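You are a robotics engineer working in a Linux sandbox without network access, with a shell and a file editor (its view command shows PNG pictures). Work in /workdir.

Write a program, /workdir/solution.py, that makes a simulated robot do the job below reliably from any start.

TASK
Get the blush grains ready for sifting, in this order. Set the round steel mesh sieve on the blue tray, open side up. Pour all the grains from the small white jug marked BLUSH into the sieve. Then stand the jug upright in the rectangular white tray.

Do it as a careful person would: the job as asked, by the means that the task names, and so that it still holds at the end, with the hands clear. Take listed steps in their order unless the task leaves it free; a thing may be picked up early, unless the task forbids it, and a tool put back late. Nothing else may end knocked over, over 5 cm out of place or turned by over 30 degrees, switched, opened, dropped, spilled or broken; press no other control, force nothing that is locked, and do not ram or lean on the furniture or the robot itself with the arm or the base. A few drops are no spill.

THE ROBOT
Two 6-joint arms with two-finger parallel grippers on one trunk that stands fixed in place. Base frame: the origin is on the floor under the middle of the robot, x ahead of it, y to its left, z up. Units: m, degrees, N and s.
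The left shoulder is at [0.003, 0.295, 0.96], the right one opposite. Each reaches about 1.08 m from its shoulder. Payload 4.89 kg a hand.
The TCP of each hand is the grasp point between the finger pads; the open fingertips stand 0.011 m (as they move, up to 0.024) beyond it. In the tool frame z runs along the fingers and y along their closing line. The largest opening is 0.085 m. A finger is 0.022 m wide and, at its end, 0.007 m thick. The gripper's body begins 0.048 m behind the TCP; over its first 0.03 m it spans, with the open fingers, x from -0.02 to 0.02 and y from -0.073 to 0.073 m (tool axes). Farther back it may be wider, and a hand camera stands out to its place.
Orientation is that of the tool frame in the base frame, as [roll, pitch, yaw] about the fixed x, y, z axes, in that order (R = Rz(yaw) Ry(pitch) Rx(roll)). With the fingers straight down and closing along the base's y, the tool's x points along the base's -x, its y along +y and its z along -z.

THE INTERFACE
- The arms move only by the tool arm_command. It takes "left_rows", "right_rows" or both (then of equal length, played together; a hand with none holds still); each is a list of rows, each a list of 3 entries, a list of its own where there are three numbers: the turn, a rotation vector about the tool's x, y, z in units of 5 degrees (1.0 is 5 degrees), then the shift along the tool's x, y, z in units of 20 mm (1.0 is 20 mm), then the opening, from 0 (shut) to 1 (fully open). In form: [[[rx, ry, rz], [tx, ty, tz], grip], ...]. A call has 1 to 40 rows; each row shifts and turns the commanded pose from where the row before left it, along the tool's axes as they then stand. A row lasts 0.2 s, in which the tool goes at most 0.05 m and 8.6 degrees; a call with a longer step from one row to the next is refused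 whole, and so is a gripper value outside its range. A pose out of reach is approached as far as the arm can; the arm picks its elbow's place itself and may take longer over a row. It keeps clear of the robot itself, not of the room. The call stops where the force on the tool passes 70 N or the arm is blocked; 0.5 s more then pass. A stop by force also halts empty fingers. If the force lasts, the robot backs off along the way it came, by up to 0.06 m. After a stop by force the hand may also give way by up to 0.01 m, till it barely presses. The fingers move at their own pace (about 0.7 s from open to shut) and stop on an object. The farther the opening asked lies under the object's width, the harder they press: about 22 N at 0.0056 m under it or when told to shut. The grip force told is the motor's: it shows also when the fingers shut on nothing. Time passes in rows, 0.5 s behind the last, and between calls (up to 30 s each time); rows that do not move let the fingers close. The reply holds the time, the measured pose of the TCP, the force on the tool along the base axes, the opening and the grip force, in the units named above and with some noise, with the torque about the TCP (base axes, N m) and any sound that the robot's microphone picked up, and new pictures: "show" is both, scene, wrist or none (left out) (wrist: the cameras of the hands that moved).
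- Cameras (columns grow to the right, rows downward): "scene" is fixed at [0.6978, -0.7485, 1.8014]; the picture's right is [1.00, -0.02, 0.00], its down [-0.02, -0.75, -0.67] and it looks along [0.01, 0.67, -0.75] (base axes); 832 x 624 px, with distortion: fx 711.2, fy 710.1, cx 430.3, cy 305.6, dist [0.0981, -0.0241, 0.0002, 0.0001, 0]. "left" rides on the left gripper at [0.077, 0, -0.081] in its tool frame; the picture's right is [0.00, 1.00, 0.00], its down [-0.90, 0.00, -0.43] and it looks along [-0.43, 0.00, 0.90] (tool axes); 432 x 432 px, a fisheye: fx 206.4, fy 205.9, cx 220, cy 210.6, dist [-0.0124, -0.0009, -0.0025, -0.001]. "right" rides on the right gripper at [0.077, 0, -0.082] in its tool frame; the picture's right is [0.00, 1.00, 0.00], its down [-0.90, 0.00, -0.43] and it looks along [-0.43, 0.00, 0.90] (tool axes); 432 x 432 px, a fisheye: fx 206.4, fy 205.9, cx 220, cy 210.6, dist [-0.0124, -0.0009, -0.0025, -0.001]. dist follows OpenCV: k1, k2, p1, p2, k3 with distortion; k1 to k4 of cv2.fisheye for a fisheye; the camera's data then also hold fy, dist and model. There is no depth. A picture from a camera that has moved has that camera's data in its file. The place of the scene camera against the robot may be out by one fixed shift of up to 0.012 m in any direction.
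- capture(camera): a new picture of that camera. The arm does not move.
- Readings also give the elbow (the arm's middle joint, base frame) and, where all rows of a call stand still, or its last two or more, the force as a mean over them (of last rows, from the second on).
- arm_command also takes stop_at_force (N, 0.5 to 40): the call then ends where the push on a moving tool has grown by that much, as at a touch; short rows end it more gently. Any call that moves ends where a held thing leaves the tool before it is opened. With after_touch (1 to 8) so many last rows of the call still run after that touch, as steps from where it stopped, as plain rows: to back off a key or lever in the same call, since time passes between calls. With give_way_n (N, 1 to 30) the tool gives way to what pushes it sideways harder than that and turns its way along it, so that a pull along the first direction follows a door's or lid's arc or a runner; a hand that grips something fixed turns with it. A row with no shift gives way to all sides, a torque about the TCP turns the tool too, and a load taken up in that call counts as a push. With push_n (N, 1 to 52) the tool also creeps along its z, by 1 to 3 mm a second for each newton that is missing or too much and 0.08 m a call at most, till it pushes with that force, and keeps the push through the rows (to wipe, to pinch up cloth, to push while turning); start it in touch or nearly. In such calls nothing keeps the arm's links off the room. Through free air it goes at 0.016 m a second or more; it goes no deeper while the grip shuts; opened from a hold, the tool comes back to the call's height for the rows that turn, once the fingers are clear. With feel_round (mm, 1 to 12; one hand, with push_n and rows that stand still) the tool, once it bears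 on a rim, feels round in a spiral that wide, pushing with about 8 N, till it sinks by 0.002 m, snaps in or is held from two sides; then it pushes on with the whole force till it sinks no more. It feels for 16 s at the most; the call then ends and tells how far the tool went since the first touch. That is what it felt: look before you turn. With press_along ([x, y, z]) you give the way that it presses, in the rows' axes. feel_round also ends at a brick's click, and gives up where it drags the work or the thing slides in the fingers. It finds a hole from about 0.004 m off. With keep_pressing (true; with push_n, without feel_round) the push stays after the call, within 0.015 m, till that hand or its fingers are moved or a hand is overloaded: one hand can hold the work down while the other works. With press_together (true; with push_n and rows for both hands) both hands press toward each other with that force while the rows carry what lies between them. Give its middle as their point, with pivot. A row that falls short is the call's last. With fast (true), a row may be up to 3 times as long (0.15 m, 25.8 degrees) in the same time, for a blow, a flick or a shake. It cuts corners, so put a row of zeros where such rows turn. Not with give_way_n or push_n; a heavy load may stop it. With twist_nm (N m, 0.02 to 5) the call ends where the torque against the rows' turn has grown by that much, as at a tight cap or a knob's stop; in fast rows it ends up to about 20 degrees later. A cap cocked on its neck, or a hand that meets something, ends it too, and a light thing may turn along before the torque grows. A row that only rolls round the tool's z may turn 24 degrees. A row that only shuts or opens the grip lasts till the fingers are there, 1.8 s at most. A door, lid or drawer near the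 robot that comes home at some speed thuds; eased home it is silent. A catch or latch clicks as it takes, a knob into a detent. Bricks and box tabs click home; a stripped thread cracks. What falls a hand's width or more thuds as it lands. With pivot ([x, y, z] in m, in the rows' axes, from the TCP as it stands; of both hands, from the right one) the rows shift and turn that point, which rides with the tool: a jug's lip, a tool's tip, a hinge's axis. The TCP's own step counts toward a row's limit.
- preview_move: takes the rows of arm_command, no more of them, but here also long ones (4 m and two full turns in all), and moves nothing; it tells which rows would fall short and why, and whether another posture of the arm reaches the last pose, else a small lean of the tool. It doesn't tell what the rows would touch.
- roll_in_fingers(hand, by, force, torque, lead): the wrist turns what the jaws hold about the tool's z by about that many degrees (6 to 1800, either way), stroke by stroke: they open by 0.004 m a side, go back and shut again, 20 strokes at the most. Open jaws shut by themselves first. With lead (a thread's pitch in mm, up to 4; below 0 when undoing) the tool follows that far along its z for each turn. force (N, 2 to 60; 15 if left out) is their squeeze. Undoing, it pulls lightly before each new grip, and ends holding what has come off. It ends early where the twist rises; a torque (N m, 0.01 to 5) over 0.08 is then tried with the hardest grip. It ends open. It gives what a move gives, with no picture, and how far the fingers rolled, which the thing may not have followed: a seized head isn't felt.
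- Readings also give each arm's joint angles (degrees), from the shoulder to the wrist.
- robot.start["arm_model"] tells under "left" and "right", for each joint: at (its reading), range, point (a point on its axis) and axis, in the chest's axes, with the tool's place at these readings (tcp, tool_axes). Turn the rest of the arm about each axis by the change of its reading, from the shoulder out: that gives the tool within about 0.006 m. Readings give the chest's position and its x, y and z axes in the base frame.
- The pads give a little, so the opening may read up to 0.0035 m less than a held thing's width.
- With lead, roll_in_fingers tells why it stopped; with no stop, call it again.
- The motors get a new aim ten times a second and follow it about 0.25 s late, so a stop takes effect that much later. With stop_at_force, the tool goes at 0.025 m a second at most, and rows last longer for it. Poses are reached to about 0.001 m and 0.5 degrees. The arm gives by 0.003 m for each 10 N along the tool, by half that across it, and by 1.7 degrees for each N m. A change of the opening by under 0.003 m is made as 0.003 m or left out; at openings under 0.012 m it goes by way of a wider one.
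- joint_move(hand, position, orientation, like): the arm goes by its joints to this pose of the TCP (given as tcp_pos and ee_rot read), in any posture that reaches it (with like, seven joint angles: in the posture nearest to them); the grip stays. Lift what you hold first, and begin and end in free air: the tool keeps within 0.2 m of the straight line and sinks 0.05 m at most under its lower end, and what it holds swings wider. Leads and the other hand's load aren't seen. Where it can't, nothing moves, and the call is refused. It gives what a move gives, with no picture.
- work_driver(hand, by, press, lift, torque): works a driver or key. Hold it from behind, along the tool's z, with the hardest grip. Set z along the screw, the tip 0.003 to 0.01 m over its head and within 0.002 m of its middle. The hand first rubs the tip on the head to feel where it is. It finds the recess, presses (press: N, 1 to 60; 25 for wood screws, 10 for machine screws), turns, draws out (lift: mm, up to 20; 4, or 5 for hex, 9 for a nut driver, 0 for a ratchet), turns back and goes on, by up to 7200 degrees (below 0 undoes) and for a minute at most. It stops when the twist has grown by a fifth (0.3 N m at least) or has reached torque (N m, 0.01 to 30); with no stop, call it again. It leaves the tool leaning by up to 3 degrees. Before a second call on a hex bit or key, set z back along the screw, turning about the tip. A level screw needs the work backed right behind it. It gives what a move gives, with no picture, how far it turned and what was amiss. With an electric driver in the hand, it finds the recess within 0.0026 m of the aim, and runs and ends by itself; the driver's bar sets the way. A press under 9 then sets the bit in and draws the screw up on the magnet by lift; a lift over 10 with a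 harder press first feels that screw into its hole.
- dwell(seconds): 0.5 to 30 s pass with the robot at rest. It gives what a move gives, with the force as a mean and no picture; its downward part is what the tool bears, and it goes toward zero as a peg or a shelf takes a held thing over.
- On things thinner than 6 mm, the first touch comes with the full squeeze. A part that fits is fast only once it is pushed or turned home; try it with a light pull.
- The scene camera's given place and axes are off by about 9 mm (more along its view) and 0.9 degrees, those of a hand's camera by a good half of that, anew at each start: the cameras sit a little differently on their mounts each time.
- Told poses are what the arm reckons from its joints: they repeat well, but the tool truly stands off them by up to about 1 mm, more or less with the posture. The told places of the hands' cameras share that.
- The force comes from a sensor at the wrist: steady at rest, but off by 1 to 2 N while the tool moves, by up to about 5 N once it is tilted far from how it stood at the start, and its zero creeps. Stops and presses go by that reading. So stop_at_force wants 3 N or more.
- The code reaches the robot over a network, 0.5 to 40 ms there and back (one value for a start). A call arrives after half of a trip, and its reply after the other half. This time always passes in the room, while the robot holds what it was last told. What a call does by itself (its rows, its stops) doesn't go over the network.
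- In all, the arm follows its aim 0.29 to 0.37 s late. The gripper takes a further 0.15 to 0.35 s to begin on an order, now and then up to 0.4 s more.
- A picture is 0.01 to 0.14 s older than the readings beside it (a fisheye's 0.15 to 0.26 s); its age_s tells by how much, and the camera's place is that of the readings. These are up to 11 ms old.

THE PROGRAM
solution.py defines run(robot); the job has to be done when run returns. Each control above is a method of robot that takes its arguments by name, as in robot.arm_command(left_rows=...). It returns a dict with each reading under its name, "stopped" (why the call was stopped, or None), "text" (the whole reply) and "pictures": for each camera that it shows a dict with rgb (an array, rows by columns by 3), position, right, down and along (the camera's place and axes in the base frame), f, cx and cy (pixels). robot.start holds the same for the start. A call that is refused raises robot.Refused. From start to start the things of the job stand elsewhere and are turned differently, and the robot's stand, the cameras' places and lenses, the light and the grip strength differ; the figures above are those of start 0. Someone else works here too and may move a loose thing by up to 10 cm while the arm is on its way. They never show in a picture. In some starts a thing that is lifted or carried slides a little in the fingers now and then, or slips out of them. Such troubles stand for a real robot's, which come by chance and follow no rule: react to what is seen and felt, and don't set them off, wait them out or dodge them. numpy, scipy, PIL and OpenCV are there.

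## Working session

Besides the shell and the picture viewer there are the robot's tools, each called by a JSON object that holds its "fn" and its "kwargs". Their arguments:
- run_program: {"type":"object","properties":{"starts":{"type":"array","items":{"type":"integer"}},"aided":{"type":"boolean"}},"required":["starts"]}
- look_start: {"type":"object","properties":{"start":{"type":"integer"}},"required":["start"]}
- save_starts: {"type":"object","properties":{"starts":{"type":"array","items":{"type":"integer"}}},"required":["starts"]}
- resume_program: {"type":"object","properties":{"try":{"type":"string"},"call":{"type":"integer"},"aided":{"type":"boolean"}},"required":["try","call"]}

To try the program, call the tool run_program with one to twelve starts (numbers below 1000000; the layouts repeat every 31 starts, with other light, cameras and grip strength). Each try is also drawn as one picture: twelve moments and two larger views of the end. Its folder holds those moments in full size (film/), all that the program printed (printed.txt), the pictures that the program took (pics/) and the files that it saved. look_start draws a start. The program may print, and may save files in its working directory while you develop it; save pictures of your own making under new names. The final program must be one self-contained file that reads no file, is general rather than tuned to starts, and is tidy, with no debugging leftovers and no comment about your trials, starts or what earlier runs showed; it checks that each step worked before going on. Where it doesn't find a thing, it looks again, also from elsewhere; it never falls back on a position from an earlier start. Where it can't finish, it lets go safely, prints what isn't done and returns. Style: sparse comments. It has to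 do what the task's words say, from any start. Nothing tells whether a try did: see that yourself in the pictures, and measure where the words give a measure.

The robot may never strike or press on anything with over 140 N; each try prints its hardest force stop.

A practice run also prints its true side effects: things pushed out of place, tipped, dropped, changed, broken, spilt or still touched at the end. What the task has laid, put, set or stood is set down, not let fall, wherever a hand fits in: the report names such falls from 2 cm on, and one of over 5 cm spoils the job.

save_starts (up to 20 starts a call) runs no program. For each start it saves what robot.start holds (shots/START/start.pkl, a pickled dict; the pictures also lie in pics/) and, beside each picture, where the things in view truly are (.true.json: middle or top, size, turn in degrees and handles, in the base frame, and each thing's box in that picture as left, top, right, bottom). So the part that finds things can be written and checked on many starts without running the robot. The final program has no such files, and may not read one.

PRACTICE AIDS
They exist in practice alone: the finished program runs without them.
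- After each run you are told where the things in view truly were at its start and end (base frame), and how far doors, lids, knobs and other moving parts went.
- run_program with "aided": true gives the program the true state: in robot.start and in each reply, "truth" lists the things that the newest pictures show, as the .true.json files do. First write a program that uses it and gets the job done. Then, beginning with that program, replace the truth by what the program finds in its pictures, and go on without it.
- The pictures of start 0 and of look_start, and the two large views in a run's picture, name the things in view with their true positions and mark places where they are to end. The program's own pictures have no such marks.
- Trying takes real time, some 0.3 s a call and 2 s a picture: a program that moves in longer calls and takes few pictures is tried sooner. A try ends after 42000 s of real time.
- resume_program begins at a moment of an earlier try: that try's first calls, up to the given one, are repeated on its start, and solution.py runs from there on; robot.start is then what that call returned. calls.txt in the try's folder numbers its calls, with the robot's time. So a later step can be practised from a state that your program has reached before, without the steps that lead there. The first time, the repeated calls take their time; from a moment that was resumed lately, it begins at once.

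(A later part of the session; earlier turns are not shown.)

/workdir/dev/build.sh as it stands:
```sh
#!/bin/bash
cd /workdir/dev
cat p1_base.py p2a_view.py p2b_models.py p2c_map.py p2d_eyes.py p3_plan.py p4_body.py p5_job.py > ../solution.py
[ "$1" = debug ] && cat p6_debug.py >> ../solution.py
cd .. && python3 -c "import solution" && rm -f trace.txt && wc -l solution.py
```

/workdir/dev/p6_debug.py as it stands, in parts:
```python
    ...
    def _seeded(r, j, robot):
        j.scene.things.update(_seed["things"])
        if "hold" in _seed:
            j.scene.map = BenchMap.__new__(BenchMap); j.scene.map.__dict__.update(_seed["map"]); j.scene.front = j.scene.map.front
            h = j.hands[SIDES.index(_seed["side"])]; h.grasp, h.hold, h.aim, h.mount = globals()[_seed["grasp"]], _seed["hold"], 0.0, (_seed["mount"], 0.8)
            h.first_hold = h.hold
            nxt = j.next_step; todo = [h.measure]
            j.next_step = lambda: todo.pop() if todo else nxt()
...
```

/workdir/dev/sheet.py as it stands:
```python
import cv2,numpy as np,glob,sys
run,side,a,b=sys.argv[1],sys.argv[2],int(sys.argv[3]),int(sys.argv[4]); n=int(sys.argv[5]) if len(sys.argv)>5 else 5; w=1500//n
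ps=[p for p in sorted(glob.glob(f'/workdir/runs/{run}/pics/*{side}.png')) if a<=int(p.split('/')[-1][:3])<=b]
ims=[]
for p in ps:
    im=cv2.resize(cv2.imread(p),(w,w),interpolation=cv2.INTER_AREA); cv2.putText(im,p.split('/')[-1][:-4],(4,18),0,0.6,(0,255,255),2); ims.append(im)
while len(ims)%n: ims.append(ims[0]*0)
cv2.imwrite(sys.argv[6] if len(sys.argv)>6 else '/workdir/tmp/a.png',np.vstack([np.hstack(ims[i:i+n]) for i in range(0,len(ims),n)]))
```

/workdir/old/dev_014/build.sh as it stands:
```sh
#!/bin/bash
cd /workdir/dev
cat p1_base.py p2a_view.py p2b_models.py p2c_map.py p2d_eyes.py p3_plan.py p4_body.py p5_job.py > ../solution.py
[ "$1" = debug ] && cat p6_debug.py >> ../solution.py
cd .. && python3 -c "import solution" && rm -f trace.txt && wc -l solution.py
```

```bash
cd /workdir && head -14 runs/037_start1066/trace.txt | cut -c1-170; rm -f tmp/seed.pkl tmp/drops.json; dev/build.sh; md5sum solution.py; diff old/final_candidate2.py solution.py; grep -n -E "open\(|pickle|truth|imwrite|np\.save|np\.load" solution.py; python3 -m pyflakes solution.py 2>&1 | head
```

```text
[0]   #0 in hand sieve q 0.62 moved [0.027, 7.32] at [0.653, -0.396, 0.933] lean 8
[0] TROUBLE the sieve has slid far in the fingers
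[0] let_go left  open 0.0851
[0] let_go right  open 0.0032
[140]   #1 in hand sieve q 0.68 moved [0.003, 1.453] at [0.654, -0.397, 0.93] lean 6
[140] TROUBLE the sieve has slid far in the fingers
[143] STOP stopped in row 4 (right hand): the force on the tool changed by as much as was asked; the 
[143]   at [0.563, -0.4, 0.943] [-0.1, -0.1, -1.0] {}
[143] release right  open 0.0029
[149] SURVEY cpu 1
[188]   #7 search sieve x6 q 0.68 at [0.658, -0.397, 0.88] lean 0
[188]   #7 search jug x6 q 0.60 at [0.714, 0.321, 0.88] lean 0
[188]   #7 search blue x6 q 0.72 at [0.75, -0.083, 0.88] lean 0
[188]   #7 search white x6 q 0.60 at [1.006, 0.064, 0.88] lean 0
1430 solution.py
6f3946f4f7cd9d781d1785cdb7b3bbcc  solution.py
30c30,32
< APPROACH, HOVER, MARGIN = 0.07, 0.025, 0.015
---
> APPROACH, HOVER, MARGIN, EDGE_MARGIN = 0.07, 0.025, 0.015, 0.14
> SLACK = 7.0  # how far a measured pose may lie beyond the planner's limits (degrees, mm)
> MOST_SAG = 0.014  # of the sieve in the fingers; beyond it the pinch may give way
183a186,187
>     if not uv.size:
>         return np.zeros(uv.shape[:-1] + image.shape[2:], image.dtype)
549c553
< SURE, FEW_POINTS = 0.55, 22
---
> FOUND_IN_HAND, SURE, FEW_POINTS = 0.32, 0.55, 22
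847c851
<         The first pose may lie beyond the limits by `slack` (degrees, mm), as a measured one can."""
---
>         The first pose may lie beyond the limits by `slack`."""
863c867
<         gaps = self.gaps(path, room, opening, load, slack=2.5)
---
>         gaps = self.gaps(path, room, opening, load, slack=SLACK)
874a879,890
>     def lift(self, grasp, start, hold, room):
>         """A path up from the bench; the jug's slants away from the front edge, as far as the bench is bare."""
>         free, top, load = moved(start, HOVER * UP), moved(start, grasp.lift * UP), carried(grasp.thing, hold)
>         wanted = room.map.front + EDGE_MARGIN - start[0, 3] if grasp is HANDLE else 0.0
>         for distance, way in itertools.product(np.arange(wanted, 0.015, -0.02), (0, 25, -25)):
>             shift = distance * heading(way)
>             path = line(free, moved(top, shift))
>             bare = self.gaps(moved(free, shift)[None], room, grasp.widest, load)[0] > MARGIN
>             if bare and self.roomy(path, room, grasp.widest, load):
>                 return path
>         return line(start, top)
> 
884c900
<             if spare.min() > 0:
---
>             if spare[1:].min() > 0:
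926c942
<         lifts = {height: up for height, up in lifts.items() if self.gaps(up, room, grasp.widest, slack=2.5).min() > 0}
---
>         lifts = {height: up for height, up in lifts.items() if self.gaps(up, room, grasp.widest, slack=SLACK).min() > 0}
1111c1127
<         self.grasp = self.hold = None
---
>         self.grasp = self.hold = self.first_hold = None
1133c1149
<             gaps = self.plan.gaps(line(self.pose, goal), self.scene.room(), self.opening, slack=2.5)
---
>             gaps = self.plan.gaps(line(self.pose, goal), self.scene.room(), self.opening, slack=SLACK)
1159c1175
<         if quality > FOUND[name]:
---
>         if quality > FOUND_IN_HAND:
1162c1178,1179
<         return quality > FOUND[name]
---
>         sag = (self.hold @ np.linalg.inv(self.first_hold))[2, 3]
>         return quality > FOUND_IN_HAND and (self.grasp is not WALL or sag < MOST_SAG)
1194c1211,1212
<         self.grasp, self.hold = grasp, shut_hold(grasp, hold)
---
>         self.grasp = grasp
>         self.hold = self.first_hold = shut_hold(grasp, hold)
1198c1216
<         self.go(moved(self.pose, self.grasp.lift * UP), step=0.015)
---
>         self.follow(self.plan.lift(self.grasp, self.pose, self.hold, self.room()), step=0.015)
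1219c1237
<         if self.plan.gaps(line(start, over), self.room(), self.grasp.widest, load, slack=2.5).min() < 0.002:
---
>         if self.plan.gaps(line(start, over), self.room(), self.grasp.widest, load, slack=SLACK).min() < 0.002:
python3.13: No module named pyflakes
```

```bash
cd /workdir && sed -i 's/self\.first_hold/self.taken_hold/g' dev/p4_body.py && sed -i 's/h\.first_hold/h.taken_hold/' dev/p6_debug.py && dev/build.sh && grep -n -E "first_hold|taken_hold" solution.py; awk 'length>120' solution.py; md5sum solution.py; cp solution.py old/final_candidate4.py; df -h /workdir | tail -1
```

```text
1430 solution.py
955:    def first_hold(self, grasp, pose, holds, room, stands):
1127:        self.grasp = self.hold = self.taken_hold = None
1178:        sag = (self.hold @ np.linalg.inv(self.taken_hold))[2, 3]
1212:        self.hold = self.taken_hold = shut_hold(grasp, hold)
1355:            return hand.plan.first_hold(grasp, scene.things[name], holds(hand), scene.room(name), stands())
8ec14c62712706e2bb8b462ad09a382a  solution.py
/dev/vda        252G  4.1G   78G   5% /
```

{"fn": "run_program", "kwargs": {"starts": [1084,1085,1086,1087,1088,1089,1090,1091,1092,1093,1094,1095]}}

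```text
start 1084: the program ran to its end; ended at 159 s after 60 calls; force stops 0; side effects: none; picture: runs/038_start1084/film.png
truly, at the start (base frame, m): test sieve middle [0.67, -0.352, 0.905], turned 93.0 degrees; catch tray middle [0.76, -0.03, 0.905], turned -23.0 degrees; blush jug middle [0.592, 0.299, 0.92], turned 71.0 degrees; tray middle [1.064, 0.145, 0.9], turned -146.0 degrees
truly, at the end (base frame, m): test sieve middle [0.763, -0.031, 0.955], turned 91.0 degrees; catch tray middle [0.76, -0.03, 0.905], turned -23.0 degrees; blush jug middle [1.06, 0.147, 0.924], turned -18.0 degrees; tray middle [1.064, 0.145, 0.9], turned -146.0 degrees; weighing dish middle [0.62, 0.61, 0.89], turned 180.0 degrees; bench brush middle [0.749, -0.55, 0.919], turned -175.0 degrees; beaker middle [0.691, 0.42, 0.925], turned -172.0 degrees
truly, parts that move: stirrer plate stir dial turns from 0 (shut) to 180 (open) degrees: 0 at the start, 0 to 0 on the way, 0 at the end; stirrer plate heat dial turns from 270 (shut) to 0 (open) degrees: 270 at the start, 270 to 270 on the way, 270 at the end; lab balance side door slides from 0 (shut) to 108 (open) mm: 0 at the start, 0 to 0 on the way, 0 at the end; lab balance tare button slides from 0 (shut) to 2 (open) mm: -0 at the start, -0 to -0 on the way, -0 at the end
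Done.

start 1085: the program ran to its end; ended at 170 s after 61 calls; force stops 0; side effects: none; picture: runs/038_start1085/film.png
truly, at the start (base frame, m): test sieve middle [0.753, -0.254, 0.905], turned 154.0 degrees; catch tray middle [0.795, 0.034, 0.905], turned 128.0 degrees; blush jug middle [0.613, 0.241, 0.92], turned -20.0 degrees; tray middle [1.069, 0.236, 0.9], turned 67.0 degrees
truly, at the end (base frame, m): test sieve middle [0.795, 0.035, 0.955], turned 149.0 degrees; catch tray middle [0.795, 0.034, 0.905], turned 128.0 degrees; blush jug middle [1.066, 0.237, 0.924], turned 9.0 degrees; tray middle [1.069, 0.236, 0.9], turned 67.0 degrees; bench brush middle [0.75, -0.45, 0.919], turned -175.0 degrees; weighing dish middle [0.62, 0.71, 0.89], turned -180.0 degrees
truly, parts that move: stirrer plate stir dial turns from 0 (shut) to 180 (open) degrees: 0 at the start, 0 to 0 on the way, 0 at the end; stirrer plate heat dial turns from 270 (shut) to 0 (open) degrees: 270 at the start, 270 to 270 on the way, 270 at the end
Done.

start 1086: the program ran to its end; ended at 162 s after 59 calls; force stops 0; side effects: none; picture: runs/038_start1086/film.png
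truly, at the start (base frame, m): test sieve middle [0.782, -0.341, 0.905], turned 42.0 degrees; catch tray middle [0.736, -0.039, 0.905], turned 0.0 degrees; blush jug middle [0.582, 0.268, 0.92], turned 70.0 degrees; tray middle [1.062, 0.203, 0.9], turned 2.0 degrees
truly, at the end (base frame, m): test sieve middle [0.735, -0.039, 0.955], turned 49.0 degrees; catch tray middle [0.736, -0.039, 0.905], turned 0.0 degrees; blush jug middle [1.062, 0.204, 0.924], turned -17.0 degrees; tray middle [1.062, 0.203, 0.9], turned 2.0 degrees; beaker middle [0.582, 0.42, 0.925], turned -172.0 degrees; bench brush middle [0.749, -0.55, 0.919], turned -175.0 degrees
truly, parts that move: stirrer plate stir dial turns from 0 (shut) to 180 (open) degrees: 0 at the start, 0 to 0 on the way, 0 at the end; stirrer plate heat dial turns from 270 (shut) to 0 (open) degrees: 270 at the start, 270 to 270 on the way, 270 at the end; lab balance side door slides from 0 (shut) to 108 (open) mm: 0 at the start, 0 to 0 on the way, 0 at the end; lab balance tare button slides from 0 (shut) to 2 (open) mm: -0 at the start, -0 to -0 on the way, -0 at the end
Done.

start 1087: the program ran to its end; ended at 184 s after 76 calls; force stops 0; side effects: none; picture: runs/038_start1087/film.png
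truly, at the start (base frame, m): test sieve middle [0.643, -0.299, 0.905], turned -75.0 degrees; catch tray middle [0.721, 0.01, 0.905], turned 135.0 degrees; blush jug middle [0.849, 0.294, 0.92], turned -172.0 degrees; tray middle [1.055, 0.098, 0.9], turned 83.0 degrees
truly, at the end (base frame, m): test sieve middle [0.72, 0.012, 0.955], turned -38.0 degrees; catch tray middle [0.721, 0.01, 0.905], turned 135.0 degrees; blush jug middle [1.055, 0.099, 0.924], turned -33.0 degrees; tray middle [1.055, 0.098, 0.9], turned 83.0 degrees; weighing dish middle [0.62, 0.66, 0.89], turned -180.0 degrees; bench brush middle [0.75, -0.5, 0.919], turned -175.0 degrees; beaker middle [0.723, 0.47, 0.925], turned -171.0 degrees
truly, parts that move: stirrer plate stir dial turns from 0 (shut) to 180 (open) degrees: 0 at the start, 0 to 0 on the way, 0 at the end; stirrer plate heat dial turns from 270 (shut) to 0 (open) degrees: 270 at the start, 270 to 270 on the way, 270 at the end; lab balance side door slides from 0 (shut) to 108 (open) mm: 0 at the start, 0 to 0 on the way, 0 at the end
Done.

start 1088: the program ran to its end; ended at 162 s after 60 calls; force stops 0; side effects: none; picture: runs/038_start1088/film.png
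truly, at the start (base frame, m): test sieve middle [0.743, -0.399, 0.905], turned -88.0 degrees; catch tray middle [0.605, -0.127, 0.905], turned -156.0 degrees; blush jug middle [0.83, 0.263, 0.92], turned 21.0 degrees; tray middle [1.024, -0.059, 0.9], turned 106.0 degrees; bench brush middle [0.75, -0.55, 0.919], turned -175.0 degrees
truly, at the end (base frame, m): test sieve middle [0.605, -0.128, 0.955], turned -88.0 degrees; catch tray middle [0.605, -0.127, 0.905], turned -156.0 degrees; blush jug middle [1.023, -0.06, 0.924], turned 42.0 degrees; tray middle [1.024, -0.059, 0.9], turned 106.0 degrees; weighing dish middle [0.62, 0.61, 0.89], turned -180.0 degrees; bench brush middle [0.75, -0.55, 0.919], turned -175.0 degrees
truly, parts that move: stirrer plate stir dial turns from 0 (shut) to 180 (open) degrees: 0 at the start, 0 to 0 on the way, 0 at the end; stirrer plate heat dial turns from 270 (shut) to 0 (open) degrees: 270 at the start, 270 to 270 on the way, 270 at the end; lab balance side door slides from 0 (shut) to 108 (open) mm: 0 at the start, 0 to 0 on the way, 0 at the end; lab balance tare button slides from 0 (shut) to 2 (open) mm: -0 at the start, -0 to -0 on the way, -0 at the end
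Done.

start 1089: the program ran to its end; ended at 171 s after 60 calls; force stops 0; side effects: none; picture: runs/038_start1089/film.png
truly, at the start (base frame, m): test sieve middle [0.889, -0.156, 0.905], turned -92.0 degrees; catch tray middle [0.6, 0.093, 0.905], turned -110.0 degrees; blush jug middle [0.614, 0.375, 0.92], turned 145.0 degrees; tray middle [0.954, 0.1, 0.9], turned -178.0 degrees; beaker middle [0.64, 0.515, 0.925], turned -172.0 degrees
truly, at the end (base frame, m): test sieve middle [0.598, 0.092, 0.955], turned -88.0 degrees; catch tray middle [0.6, 0.093, 0.905], turned -110.0 degrees; blush jug middle [0.953, 0.1, 0.924], turned -25.0 degrees; tray middle [0.954, 0.1, 0.9], turned -178.0 degrees; beaker middle [0.64, 0.515, 0.925], turned -172.0 degrees; bench brush middle [0.749, -0.5, 0.919], turned -175.0 degrees
truly, parts that move: stirrer plate stir dial turns from 0 (shut) to 180 (open) degrees: 0 at the start, 0 to 0 on the way, 0 at the end; stirrer plate heat dial turns from 270 (shut) to 0 (open) degrees: 270 at the start, 270 to 270 on the way, 270 at the end; lab balance side door slides from 0 (shut) to 108 (open) mm: 0 at the start, 0 to 0 on the way, 0 at the end
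Done.

start 1090: the program ran to its end; ended at 276 s after 103 calls; force stops 0; side effects: mix beaker tipped; stir bar on the floor; spilled 119 ml or g; mix beaker was pushed out of place; stir bar was pushed out of place; something was spilt; picture: runs/038_start1090/film.png
truly, at the start (base frame, m): test sieve middle [0.655, -0.313, 0.905], turned 104.0 degrees; catch tray middle [0.689, 0.007, 0.905], turned 115.0 degrees; blush jug middle [0.628, 0.289, 0.92], turned -86.0 degrees; tray middle [0.965, 0.217, 0.9], turned 180.0 degrees; beaker middle [0.593, 0.42, 0.925], turned -172.0 degrees
truly, at the end (base frame, m): test sieve middle [0.689, 0.022, 0.955], turned 116.0 degrees; catch tray middle [0.69, 0.023, 0.905], turned 114.0 degrees; blush jug middle [0.968, 0.218, 0.924], turned -18.0 degrees; tray middle [0.965, 0.217, 0.9], turned 180.0 degrees; weighing dish middle [0.67, 0.61, 0.89], turned 180.0 degrees
truly, parts that move: stirrer plate stir dial turns from 0 (shut) to 180 (open) degrees: 0 at the start, 0 to 0 on the way, 0 at the end; stirrer plate heat dial turns from 270 (shut) to 0 (open) degrees: 270 at the start, 270 to 270 on the way, 270 at the end; lab balance side door slides from 0 (shut) to 108 (open) mm: 0 at the start, 0 to 0 on the way, 0 at the end; lab balance tare button slides from 0 (shut) to 2 (open) mm: -0 at the start, -0 to -0 on the way, -0 at the end
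Trouble: the right arm stopped in row 8 (right hand): the held thing left the tool; the commanded pose is now the measured one
Done.

start 1091: the program ran to its end; ended at 316 s after 140 calls; force stops 0; side effects: none; picture: runs/038_start1091/film.png
truly, at the start (base frame, m): test sieve middle [0.753, -0.287, 0.905], turned 58.0 degrees; catch tray middle [0.77, 0.042, 0.905], turned -90.0 degrees; blush jug middle [0.62, 0.115, 0.92], turned 109.0 degrees; tray middle [1.006, 0.151, 0.9], turned 131.0 degrees
truly, at the end (base frame, m): test sieve middle [0.769, 0.044, 0.955], turned 58.0 degrees; catch tray middle [0.77, 0.042, 0.905], turned -90.0 degrees; blush jug middle [1.006, 0.15, 0.924], turned -20.0 degrees; tray middle [1.006, 0.151, 0.9], turned 131.0 degrees; beaker middle [0.69, 0.522, 0.925], turned -172.0 degrees
truly, parts that move: stirrer plate stir dial turns from 0 (shut) to 180 (open) degrees: 0 at the start, 0 to 0 on the way, 0 at the end; stirrer plate heat dial turns from 270 (shut) to 0 (open) degrees: 270 at the start, 270 to 270 on the way, 270 at the end
Trouble: the jug doesn't come to rest in its place
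Done.

start 1092: the program ran to its end; ended at 217 s after 77 calls; force stops 0; side effects: none; picture: runs/038_start1092/film.png
truly, at the start (base frame, m): test sieve middle [0.731, -0.206, 0.905], turned -140.0 degrees; catch tray middle [0.65, 0.118, 0.905], turned -47.0 degrees; blush jug middle [0.662, 0.412, 0.92], turned -107.0 degrees; tray middle [1.071, 0.243, 0.9], turned -3.0 degrees
truly, at the end (base frame, m): test sieve middle [0.651, 0.115, 0.955], turned -148.0 degrees; catch tray middle [0.65, 0.118, 0.905], turned -47.0 degrees; blush jug middle [1.069, 0.242, 0.924], turned -14.0 degrees; tray middle [1.071, 0.243, 0.9], turned -3.0 degrees; beaker middle [0.64, 0.554, 0.925], turned -172.0 degrees; bench brush middle [0.749, -0.45, 0.919], turned -175.0 degrees
truly, parts that move: stirrer plate stir dial turns from 0 (shut) to 180 (open) degrees: 0 at the start, 0 to 0 on the way, 0 at the end; stirrer plate heat dial turns from 270 (shut) to 0 (open) degrees: 270 at the start, 270 to 270 on the way, 270 at the end
Done.

start 1093: the program ran to its end; ended at 151 s after 59 calls; force stops 0; side effects: none; picture: runs/038_start1093/film.png
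truly, at the start (base frame, m): test sieve middle [0.697, -0.248, 0.905], turned 116.0 degrees; catch tray middle [0.636, 0.014, 0.905], turned 179.0 degrees; blush jug middle [0.617, 0.397, 0.92], turned -161.0 degrees; tray middle [0.995, 0.304, 0.9], turned -146.0 degrees
truly, at the end (base frame, m): test sieve middle [0.634, 0.012, 0.955], turned 122.0 degrees; catch tray middle [0.636, 0.014, 0.905], turned 179.0 degrees; blush jug middle [0.993, 0.304, 0.924], turned -13.0 degrees; tray middle [0.995, 0.304, 0.9], turned -146.0 degrees; beaker middle [0.616, 0.52, 0.925], turned -172.0 degrees
truly, parts that move: stirrer plate stir dial turns from 0 (shut) to 180 (open) degrees: 0 at the start, 0 to 0 on the way, 0 at the end; stirrer plate heat dial turns from 270 (shut) to 0 (open) degrees: 270 at the start, 270 to 270 on the way, 270 at the end
Done.

start 1094: the program ran to its end; ended at 177 s after 61 calls; force stops 0; side effects: none; picture: runs/038_start1094/film.png
truly, at the start (base frame, m): test sieve middle [0.727, -0.265, 0.905], turned 70.0 degrees; catch tray middle [0.698, 0.023, 0.905], turned 120.0 degrees; blush jug middle [0.62, 0.413, 0.92], turned -21.0 degrees; tray middle [1.055, 0.126, 0.9], turned 105.0 degrees
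truly, at the end (base frame, m): test sieve middle [0.694, 0.024, 0.955], turned 64.0 degrees; catch tray middle [0.698, 0.023, 0.905], turned 120.0 degrees; blush jug middle [1.054, 0.127, 0.924], turned -21.0 degrees; tray middle [1.055, 0.126, 0.9], turned 105.0 degrees; bench brush middle [0.749, -0.45, 0.919], turned -175.0 degrees; weighing dish middle [0.62, 0.71, 0.89], turned 180.0 degrees
truly, parts that move: stirrer plate stir dial turns from 0 (shut) to 180 (open) degrees: 0 at the start, 0 to 0 on the way, 0 at the end; stirrer plate heat dial turns from 270 (shut) to 0 (open) degrees: 270 at the start, 270 to 270 on the way, 270 at the end
Done.

start 1095: the program ran to its end; ended at 154 s after 58 calls; force stops 0; side effects: none; picture: runs/038_start1095/film.png
truly, at the start (base frame, m): test sieve middle [0.665, -0.195, 0.905], turned 70.0 degrees; catch tray middle [0.673, 0.04, 0.905], turned -178.0 degrees; blush jug middle [0.667, 0.208, 0.92], turned -94.0 degrees; tray middle [0.915, 0.156, 0.9], turned 63.0 degrees
truly, at the end (base frame, m): test sieve middle [0.674, 0.039, 0.955], turned 63.0 degrees; catch tray middle [0.673, 0.04, 0.905], turned -178.0 degrees; blush jug middle [0.915, 0.156, 0.924], turned 4.0 degrees; tray middle [0.915, 0.156, 0.9], turned 63.0 degrees; beaker middle [0.601, 0.47, 0.925], turned -172.0 degrees
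truly, parts that move: stirrer plate stir dial turns from 0 (shut) to 180 (open) degrees: 0 at the start, 0 to 0 on the way, 0 at the end; stirrer plate heat dial turns from 270 (shut) to 0 (open) degrees: 270 at the start, 270 to 270 on the way, 270 at the end
Done.
```

{"fn": "run_program", "kwargs": {"starts": [1096,1097,1098,1099,1100,1101,1102,1103,1104,1105,1106,1107]}}

```text
start 1096: the program ran to its end; ended at 167 s after 59 calls; force stops 0; side effects: none; picture: runs/039_start1096/film.png
truly, at the start (base frame, m): test sieve middle [0.689, -0.314, 0.905], turned -138.0 degrees; catch tray middle [0.649, 0.035, 0.905], turned 96.0 degrees; blush jug middle [0.714, 0.308, 0.92], turned -28.0 degrees; tray middle [1.08, 0.154, 0.9], turned -25.0 degrees; beaker middle [0.596, 0.47, 0.925], turned -172.0 degrees
truly, at the end (base frame, m): test sieve middle [0.65, 0.036, 0.955], turned -136.0 degrees; catch tray middle [0.649, 0.035, 0.905], turned 96.0 degrees; blush jug middle [1.082, 0.154, 0.924], turned -21.0 degrees; tray middle [1.08, 0.154, 0.9], turned -25.0 degrees; beaker middle [0.596, 0.47, 0.925], turned -172.0 degrees; weighing dish middle [0.67, 0.66, 0.89], turned 180.0 degrees
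truly, parts that move: stirrer plate stir dial turns from 0 (shut) to 180 (open) degrees: 0 at the start, 0 to 0 on the way, 0 at the end; stirrer plate heat dial turns from 270 (shut) to 0 (open) degrees: 270 at the start, 270 to 270 on the way, 270 at the end
Done.

start 1097: the program ran to its end; ended at 160 s after 60 calls; force stops 0; side effects: none; picture: runs/039_start1097/film.png
truly, at the start (base frame, m): test sieve middle [0.672, -0.391, 0.905], turned -10.0 degrees; catch tray middle [0.75, -0.082, 0.905], turned -152.0 degrees; blush jug middle [0.714, 0.301, 0.92], turned 90.0 degrees; tray middle [1.006, 0.065, 0.9], turned 97.0 degrees
truly, at the end (base frame, m): test sieve middle [0.747, -0.083, 0.955], turned -12.0 degrees; catch tray middle [0.75, -0.082, 0.905], turned -152.0 degrees; blush jug middle [1.004, 0.065, 0.924], turned -27.0 degrees; tray middle [1.006, 0.065, 0.9], turned 97.0 degrees; beaker middle [0.564, 0.42, 0.925], turned -172.0 degrees; bench brush middle [0.749, -0.55, 0.919], turned -175.0 degrees
truly, parts that move: stirrer plate stir dial turns from 0 (shut) to 180 (open) degrees: 0 at the start, 0 to 0 on the way, 0 at the end; stirrer plate heat dial turns from 270 (shut) to 0 (open) degrees: 270 at the start, 270 to 270 on the way, 270 at the end; lab balance side door slides from 0 (shut) to 108 (open) mm: 0 at the start, 0 to 0 on the way, 0 at the end; lab balance tare button slides from 0 (shut) to 2 (open) mm: -0 at the start, -0 to -0 on the way, -0 at the end
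Done.

start 1098: the program ran to its end; ended at 158 s after 59 calls; force stops 0; side effects: none; picture: runs/039_start1098/film.png
truly, at the start (base frame, m): test sieve middle [0.69, -0.206, 0.905], turned 165.0 degrees; catch tray middle [0.597, 0.095, 0.905], turned 95.0 degrees; blush jug middle [0.627, 0.318, 0.92], turned -84.0 degrees; tray middle [0.891, 0.165, 0.9], turned 117.0 degrees; beaker middle [0.559, 0.52, 0.925], turned -171.0 degrees
truly, at the end (base frame, m): test sieve middle [0.596, 0.095, 0.955], turned 159.0 degrees; catch tray middle [0.597, 0.095, 0.905], turned 95.0 degrees; blush jug middle [0.888, 0.164, 0.924], turned -21.0 degrees; tray middle [0.891, 0.165, 0.9], turned 117.0 degrees; beaker middle [0.559, 0.52, 0.925], turned -171.0 degrees; bench brush middle [0.75, -0.45, 0.919], turned -175.0 degrees; weighing dish middle [0.62, 0.71, 0.89], turned -180.0 degrees
truly, parts that move: stirrer plate stir dial turns from 0 (shut) to 180 (open) degrees: 0 at the start, 0 to 0 on the way, 0 at the end; stirrer plate heat dial turns from 270 (shut) to 0 (open) degrees: 270 at the start, 270 to 270 on the way, 270 at the end
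Done.

start 1099: the program ran to its end; ended at 324 s after 110 calls; force stops 0; side effects: none; picture: runs/039_start1099/film.png
truly, at the start (base frame, m): test sieve middle [0.779, -0.306, 0.905], turned 87.0 degrees; catch tray middle [0.655, -0.049, 0.905], turned -73.0 degrees; blush jug middle [0.667, 0.185, 0.92], turned -94.0 degrees; tray middle [0.969, 0.225, 0.9], turned -94.0 degrees
truly, at the end (base frame, m): test sieve middle [0.656, -0.051, 0.955], turned 81.0 degrees; catch tray middle [0.655, -0.049, 0.905], turned -73.0 degrees; blush jug middle [0.967, 0.224, 0.924], turned 22.0 degrees; tray middle [0.969, 0.225, 0.9], turned -94.0 degrees; beaker middle [0.69, 0.409, 0.925], turned -172.0 degrees
truly, parts that move: stirrer plate stir dial turns from 0 (shut) to 180 (open) degrees: 0 at the start, 0 to 0 on the way, 0 at the end; stirrer plate heat dial turns from 270 (shut) to 0 (open) degrees: 270 at the start, 270 to 270 on the way, 270 at the end
Trouble: the right arm stopped in row 7 (right hand): the held thing left the tool; the commanded pose is now the measured one
Trouble: the right arm stopped in row 8 (right hand): the held thing left the tool; the commanded pose is now the measured one
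Done.

start 1100: the program ran to its end; ended at 157 s after 59 calls; force stops 0; side effects: none; picture: runs/039_start1100/film.png
truly, at the start (base frame, m): test sieve middle [0.664, -0.326, 0.905], turned 75.0 degrees; catch tray middle [0.78, -0.035, 0.905], turned -100.0 degrees; blush jug middle [0.67, 0.284, 0.92], turned 17.0 degrees; tray middle [1.042, 0.083, 0.9], turned -171.0 degrees
truly, at the end (base frame, m): test sieve middle [0.777, -0.034, 0.955], turned 82.0 degrees; catch tray middle [0.78, -0.035, 0.905], turned -100.0 degrees; blush jug middle [1.042, 0.083, 0.924], turned -22.0 degrees; tray middle [1.042, 0.083, 0.9], turned -171.0 degrees; weighing dish middle [0.62, 0.66, 0.89], turned -180.0 degrees; bench brush middle [0.75, -0.5, 0.919], turned -175.0 degrees
truly, parts that move: stirrer plate stir dial turns from 0 (shut) to 180 (open) degrees: 0 at the start, 0 to 0 on the way, 0 at the end; stirrer plate heat dial turns from 270 (shut) to 0 (open) degrees: 270 at the start, 270 to 270 on the way, 270 at the end; lab balance side door slides from 0 (shut) to 108 (open) mm: 0 at the start, 0 to 0 on the way, 0 at the end
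Done.

start 1101: the program ran to its end; ended at 311 s after 108 calls; force stops 0; side effects: none; picture: runs/039_start1101/film.png
truly, at the start (base frame, m): test sieve middle [0.575, -0.303, 0.905], turned -2.0 degrees; catch tray middle [0.652, -0.056, 0.905], turned 30.0 degrees; blush jug middle [0.544, 0.13, 0.92], turned 0.0 degrees; tray middle [1.081, 0.199, 0.9], turned 5.0 degrees
truly, at the end (base frame, m): test sieve middle [0.652, -0.055, 0.955], turned -7.0 degrees; catch tray middle [0.652, -0.056, 0.905], turned 30.0 degrees; blush jug middle [1.08, 0.199, 0.924], turned -16.0 degrees; tray middle [1.081, 0.199, 0.9], turned 5.0 degrees; weighing dish middle [0.62, 0.61, 0.89], turned 180.0 degrees; bench brush middle [0.749, -0.55, 0.919], turned -175.0 degrees
truly, parts that move: stirrer plate stir dial turns from 0 (shut) to 180 (open) degrees: 0 at the start, 0 to 0 on the way, 0 at the end; stirrer plate heat dial turns from 270 (shut) to 0 (open) degrees: 270 at the start, 270 to 270 on the way, 270 at the end; lab balance side door slides from 0 (shut) to 108 (open) mm: 0 at the start, 0 to 0 on the way, 0 at the end; lab balance tare button slides from 0 (shut) to 2 (open) mm: -0 at the start, -0 to -0 on the way, -0 at the end
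Trouble: the right arm stopped in row 8 (right hand): the held thing left the tool; the commanded pose is now the measured one
Trouble: the right arm stopped in row 8 (right hand): the held thing left the tool; the commanded pose is now the measured one
Done.

start 1102: the program ran to its end; ended at 166 s after 60 calls; force stops 0; side effects: none; picture: runs/039_start1102/film.png
truly, at the start (base frame, m): test sieve middle [0.699, -0.237, 0.905], turned 89.0 degrees; catch tray middle [0.601, -0.009, 0.905], turned 12.0 degrees; blush jug middle [0.584, 0.342, 0.92], turned 45.0 degrees; tray middle [1.017, 0.09, 0.9], turned -38.0 degrees; beaker middle [0.64, 0.472, 0.925], turned -171.0 degrees
truly, at the end (base frame, m): test sieve middle [0.6, -0.01, 0.955], turned 92.0 degrees; catch tray middle [0.601, -0.009, 0.905], turned 12.0 degrees; blush jug middle [1.016, 0.089, 0.924], turned -24.0 degrees; tray middle [1.017, 0.09, 0.9], turned -38.0 degrees; beaker middle [0.64, 0.472, 0.925], turned -171.0 degrees; weighing dish middle [0.62, 0.61, 0.89], turned -180.0 degrees; bench brush middle [0.75, -0.55, 0.919], turned -175.0 degrees
truly, parts that move: stirrer plate stir dial turns from 0 (shut) to 180 (open) degrees: 0 at the start, 0 to 0 on the way, 0 at the end; stirrer plate heat dial turns from 270 (shut) to 0 (open) degrees: 270 at the start, 270 to 270 on the way, 270 at the end; lab balance side door slides from 0 (shut) to 108 (open) mm: 0 at the start, 0 to 0 on the way, 0 at the end; lab balance tare button slides from 0 (shut) to 2 (open) mm: -0 at the start, -0 to -0 on the way, -0 at the end
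Done.

start 1103: the program ran to its end; ended at 172 s after 61 calls; force stops 0; side effects: none; picture: runs/039_start1103/film.png
truly, at the start (base frame, m): test sieve middle [0.643, -0.178, 0.905], turned -59.0 degrees; catch tray middle [0.648, 0.098, 0.905], turned 87.0 degrees; blush jug middle [0.645, 0.425, 0.92], turned 168.0 degrees; tray middle [0.998, 0.083, 0.9], turned -133.0 degrees
truly, at the end (base frame, m): test sieve middle [0.648, 0.099, 0.955], turned -58.0 degrees; catch tray middle [0.648, 0.098, 0.905], turned 87.0 degrees; blush jug middle [0.997, 0.082, 0.924], turned 1.0 degrees; tray middle [0.998, 0.083, 0.9], turned -133.0 degrees; beaker middle [0.554, 0.52, 0.925], turned -171.0 degrees; bench brush middle [0.75, -0.45, 0.919], turned -175.0 degrees; weighing dish middle [0.62, 0.71, 0.89], turned -180.0 degrees
truly, parts that move: stirrer plate stir dial turns from 0 (shut) to 180 (open) degrees: 0 at the start, 0 to 0 on the way, 0 at the end; stirrer plate heat dial turns from 270 (shut) to 0 (open) degrees: 270 at the start, 270 to 270 on the way, 270 at the end
Done.

start 1104: the program ran to its end; ended at 225 s after 88 calls; force stops 0; side effects: none; picture: runs/039_start1104/film.png
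truly, at the start (base frame, m): test sieve middle [0.592, -0.123, 0.905], turned 83.0 degrees; catch tray middle [0.836, -0.052, 0.905], turned 5.0 degrees; blush jug middle [0.679, 0.278, 0.92], turned -121.0 degrees; tray middle [0.954, 0.295, 0.9], turned -81.0 degrees; beaker middle [0.559, 0.52, 0.925], turned -172.0 degrees
truly, at the end (base frame, m): test sieve middle [0.837, -0.053, 0.955], turned 73.0 degrees; catch tray middle [0.836, -0.052, 0.905], turned 5.0 degrees; blush jug middle [0.953, 0.295, 0.924], turned -17.0 degrees; tray middle [0.954, 0.295, 0.9], turned -81.0 degrees; beaker middle [0.559, 0.52, 0.925], turned -172.0 degrees; bench brush middle [0.749, -0.45, 0.919], turned -175.0 degrees; weighing dish middle [0.62, 0.71, 0.89], turned 180.0 degrees
truly, parts that move: stirrer plate stir dial turns from 0 (shut) to 180 (open) degrees: 0 at the start, 0 to 0 on the way, 0 at the end; stirrer plate heat dial turns from 270 (shut) to 0 (open) degrees: 270 at the start, 270 to 270 on the way, 270 at the end
Trouble: the sieve has slid far in the fingers
Done.

start 1105: the program ran to its end; ended at 159 s after 59 calls; force stops 0; side effects: none; picture: runs/039_start1105/film.png
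truly, at the start (base frame, m): test sieve middle [0.801, -0.274, 0.905], turned -75.0 degrees; catch tray middle [0.736, -0.025, 0.905], turned 92.0 degrees; blush jug middle [0.623, 0.241, 0.92], turned 51.0 degrees; tray middle [0.944, 0.219, 0.9], turned 14.0 degrees; bench brush middle [0.749, -0.5, 0.919], turned -175.0 degrees; beaker middle [0.737, 0.47, 0.925], turned -172.0 degrees
truly, at the end (base frame, m): test sieve middle [0.734, -0.026, 0.955], turned -70.0 degrees; catch tray middle [0.736, -0.025, 0.905], turned 92.0 degrees; blush jug middle [0.943, 0.219, 0.924], turned -19.0 degrees; tray middle [0.944, 0.219, 0.9], turned 14.0 degrees; weighing dish middle [0.62, 0.66, 0.89], turned 180.0 degrees; bench brush middle [0.749, -0.5, 0.919], turned -175.0 degrees
truly, parts that move: stirrer plate stir dial turns from 0 (shut) to 180 (open) degrees: 0 at the start, 0 to 0 on the way, 0 at the end; stirrer plate heat dial turns from 270 (shut) to 0 (open) degrees: 270 at the start, 270 to 270 on the way, 270 at the end; lab balance side door slides from 0 (shut) to 108 (open) mm: 0 at the start, 0 to 0 on the way, 0 at the end
Done.

start 1106: the program ran to its end; ended at 165 s after 58 calls; force stops 0; side effects: none; picture: runs/039_start1106/film.png
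truly, at the start (base frame, m): test sieve middle [0.694, -0.274, 0.905], turned 166.0 degrees; catch tray middle [0.816, 0.068, 0.905], turned 86.0 degrees; blush jug middle [0.582, 0.188, 0.92], turned 48.0 degrees; tray middle [1.042, 0.279, 0.9], turned -175.0 degrees; beaker middle [0.64, 0.451, 0.925], turned -171.0 degrees
truly, at the end (base frame, m): test sieve middle [0.81, 0.065, 0.955], turned 168.0 degrees; catch tray middle [0.816, 0.068, 0.905], turned 86.0 degrees; blush jug middle [1.043, 0.278, 0.924], turned -14.0 degrees; tray middle [1.042, 0.279, 0.9], turned -175.0 degrees; beaker middle [0.64, 0.451, 0.925], turned -171.0 degrees; bench brush middle [0.75, -0.45, 0.919], turned -175.0 degrees; weighing dish middle [0.62, 0.71, 0.89], turned -180.0 degrees
truly, parts that move: stirrer plate stir dial turns from 0 (shut) to 180 (open) degrees: 0 at the start, 0 to 0 on the way, 0 at the end; stirrer plate heat dial turns from 270 (shut) to 0 (open) degrees: 270 at the start, 270 to 270 on the way, 270 at the end
Done.

start 1107: the program ran to its end; ended at 156 s after 59 calls; force stops 0; side effects: none; picture: runs/039_start1107/film.png
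truly, at the start (base frame, m): test sieve middle [0.681, -0.24, 0.905], turned 80.0 degrees; catch tray middle [0.698, 0.034, 0.905], turned 19.0 degrees; blush jug middle [0.625, 0.328, 0.92], turned 169.0 degrees; tray middle [0.995, 0.22, 0.9], turned 15.0 degrees
truly, at the end (base frame, m): test sieve middle [0.698, 0.032, 0.955], turned 82.0 degrees; catch tray middle [0.698, 0.034, 0.905], turned 19.0 degrees; blush jug middle [0.991, 0.22, 0.924], turned -18.0 degrees; tray middle [0.995, 0.22, 0.9], turned 15.0 degrees; beaker middle [0.541, 0.52, 0.925], turned -172.0 degrees; bench brush middle [0.749, -0.45, 0.919], turned -175.0 degrees; weighing dish middle [0.62, 0.71, 0.89], turned 180.0 degrees
truly, parts that move: stirrer plate stir dial turns from 0 (shut) to 180 (open) degrees: 0 at the start, 0 to 0 on the way, 0 at the end; stirrer plate heat dial turns from 270 (shut) to 0 (open) degrees: 270 at the start, 270 to 270 on the way, 270 at the end
Done.
```

```bash
cd /workdir; ls runs | tail -30; ls runs/038_start1090 runs/038_start1090/pics | head -120; cat runs/038_start1090/printed.txt
```

```text
033_start1079
033_start1080
033_start1081
033_start1082
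033_start1083
037_start1066
038_start1084
038_start1085
038_start1086
038_start1087
038_start1088
038_start1089
038_start1090
038_start1091
038_start1092
038_start1093
038_start1094
038_start1095
039_start1096
039_start1097
039_start1098
039_start1099
039_start1100
039_start1101
039_start1102
039_start1103
039_start1104
039_start1105
039_start1106
039_start1107
runs/038_start1090:
calls.txt
film
film.png
pics
printed.txt
solution.py

runs/038_start1090/pics:
000_left.json
000_left.png
000_right.json
000_right.png
000_scene.json
000_scene.png
004_left.json
004_left.png
006_left.json
006_left.png
009_left.json
009_left.png
013_right.json
013_right.png
016_right.json
016_right.png
019_right.json
019_right.png
024_right.json
024_right.png
029_right.json
029_right.png
037_left.json
037_left.png
039_left.json
039_left.png
042_left.json
042_left.png
046_right.json
046_right.png
049_right.json
049_right.png
052_right.json
052_right.png
056_right.json
056_right.png
061_right.json
061_right.png
063_right.json
063_right.png
066_right.json
066_right.png
068_right.json
068_right.png
075_right.json
075_right.png
079_left.json
079_left.png
084_left.json
084_left.png
086_left.json
086_left.png
089_left.json
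089_left.png
095_left.json
095_left.png
098_left.json
098_left.png
102_left.json
102_left.png
104_left.json
104_left.png
110_left.json
110_left.png
116_left.json
116_left.png
120_left.json
120_left.png
127_left.json
127_left.png
129_left.json
129_left.png
Trouble: the right arm stopped in row 8 (right hand): the held thing left the tool; the commanded pose is now the measured one
Done.
```

View /workdir/runs/038_start1090/film.png

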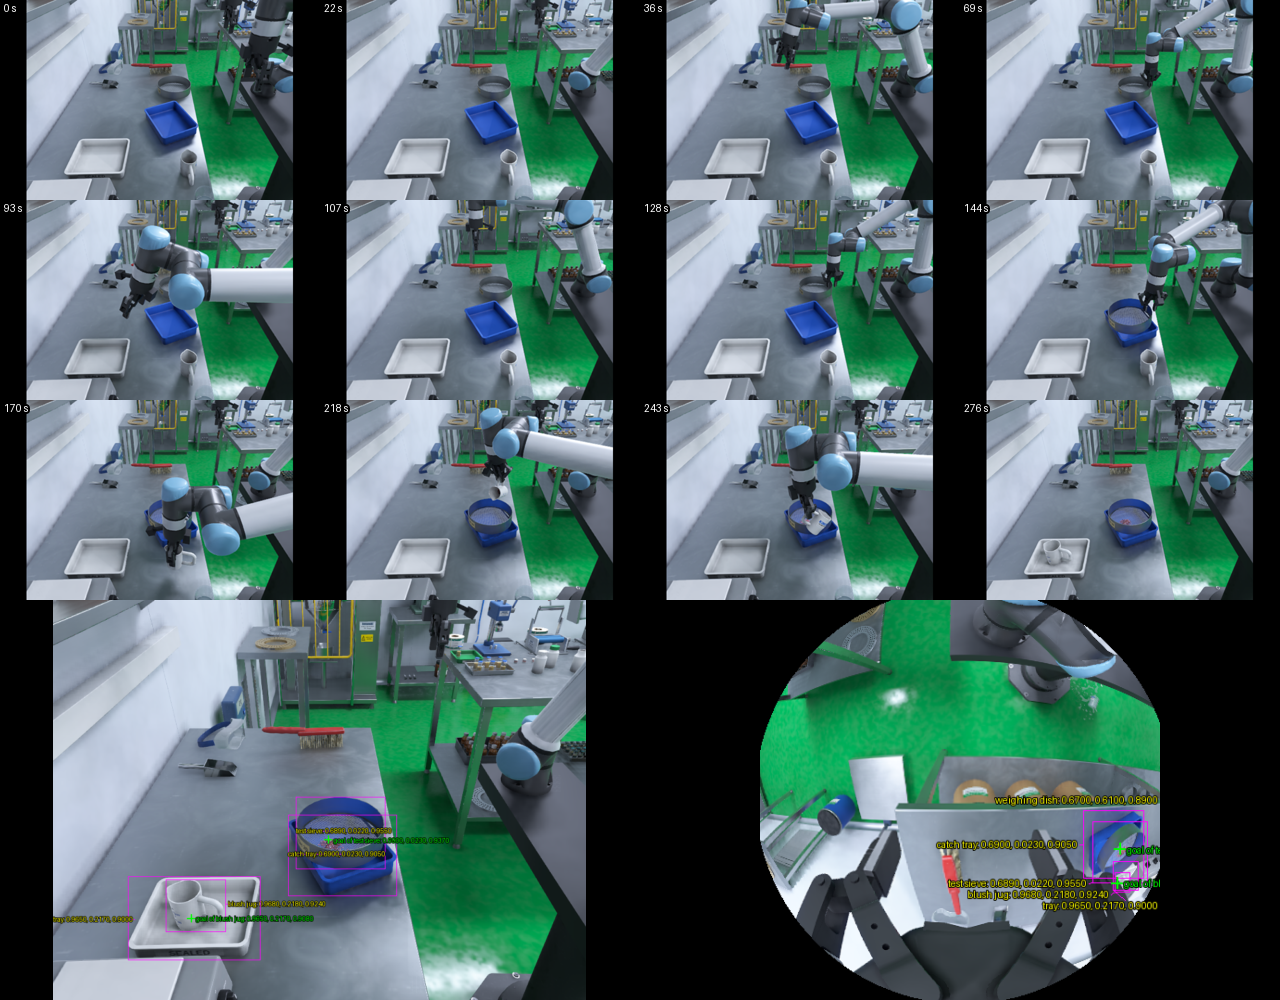

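```bash
cd /workdir; cat runs/038_start1090/calls.txt | cut -c1-200 | sed -n 70,135p; python3 dev/sheet.py 038_start1090 left 0 130 5; cat tmp/t22.py
```

```text
70 174.6 s arm_command
71 175.7 s dwell
72 177.1 s arm_command
73 179.0 s arm_command
74 179.0 s capture
75 188.3 s arm_command
76 188.3 s capture
77 189.8 s arm_command
78 192.8 s arm_command
79 194.5 s arm_command
80 194.5 s capture
81 198.0 s arm_command
82 198.0 s capture
83 204.7 s arm_command
84 211.2 s arm_command
85 217.6 s arm_command
86 217.6 s capture
87 219.7 s arm_command
88 227.4 s arm_command
89 229.9 s dwell
90 234.4 s arm_command
91 234.4 s capture
92 242.5 s arm_command
93 250.2 s arm_command
94 250.2 s capture
95 253.2 s arm_command
96 256.6 s arm_command
97 257.6 s dwell
98 259.3 s arm_command
99 261.1 s arm_command
100 261.2 s capture
101 269.9 s arm_command
102 269.9 s capture
103 276.1 s arm_command
exec(open('/workdir/dev/offline.py').read())
import os
T=Try('033_start1081'); names=sorted(os.path.basename(p)[:-4] for p in glob.glob(T.dir+'*.png') if '000' not in os.path.basename(p))
sc=Scene(); views=[T.view(n) for n in names[:6]]
for n in NAMES: sc.locate(n,views)
sc.map=BenchMap(views,sc.things); sc.front=sc.map.front
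sc.things['sieve']=sc.seats()[0]; sc.things['jug']=upright(0.935,0.225,0.884,-39)@frame(np.eye(3),-JUG_MIDDLE)
v=T.view(names[-1]); sc.track('sieve',v); sc.track('blue',v)
print({n:p[:3,3].round(3).tolist() for n,p in sc.things.items()})
K=Kinematics(T.start,'left'); L=Planner(K); A=v.tool; B=frame(tool_axes(0),K.shoulder+K.mirror*[0.33,-0.1,0.25])
print(A.round(3)); print(K.solve(np.array([A,B]))[:2]); print(K.limits)
print(L.gaps(A[None],sc.room(),0.085,slack=2.5), L.travel(A,B,sc.room(),0.085) is not None)
q=K.solve(np.array([A,B]))[0]; path=K.poses(np.linspace(q[0],q[1],25)); print(K.solve(path)[1].round(4), L.gaps(path,sc.room(),0.085,slack=2.5).round(3))
```

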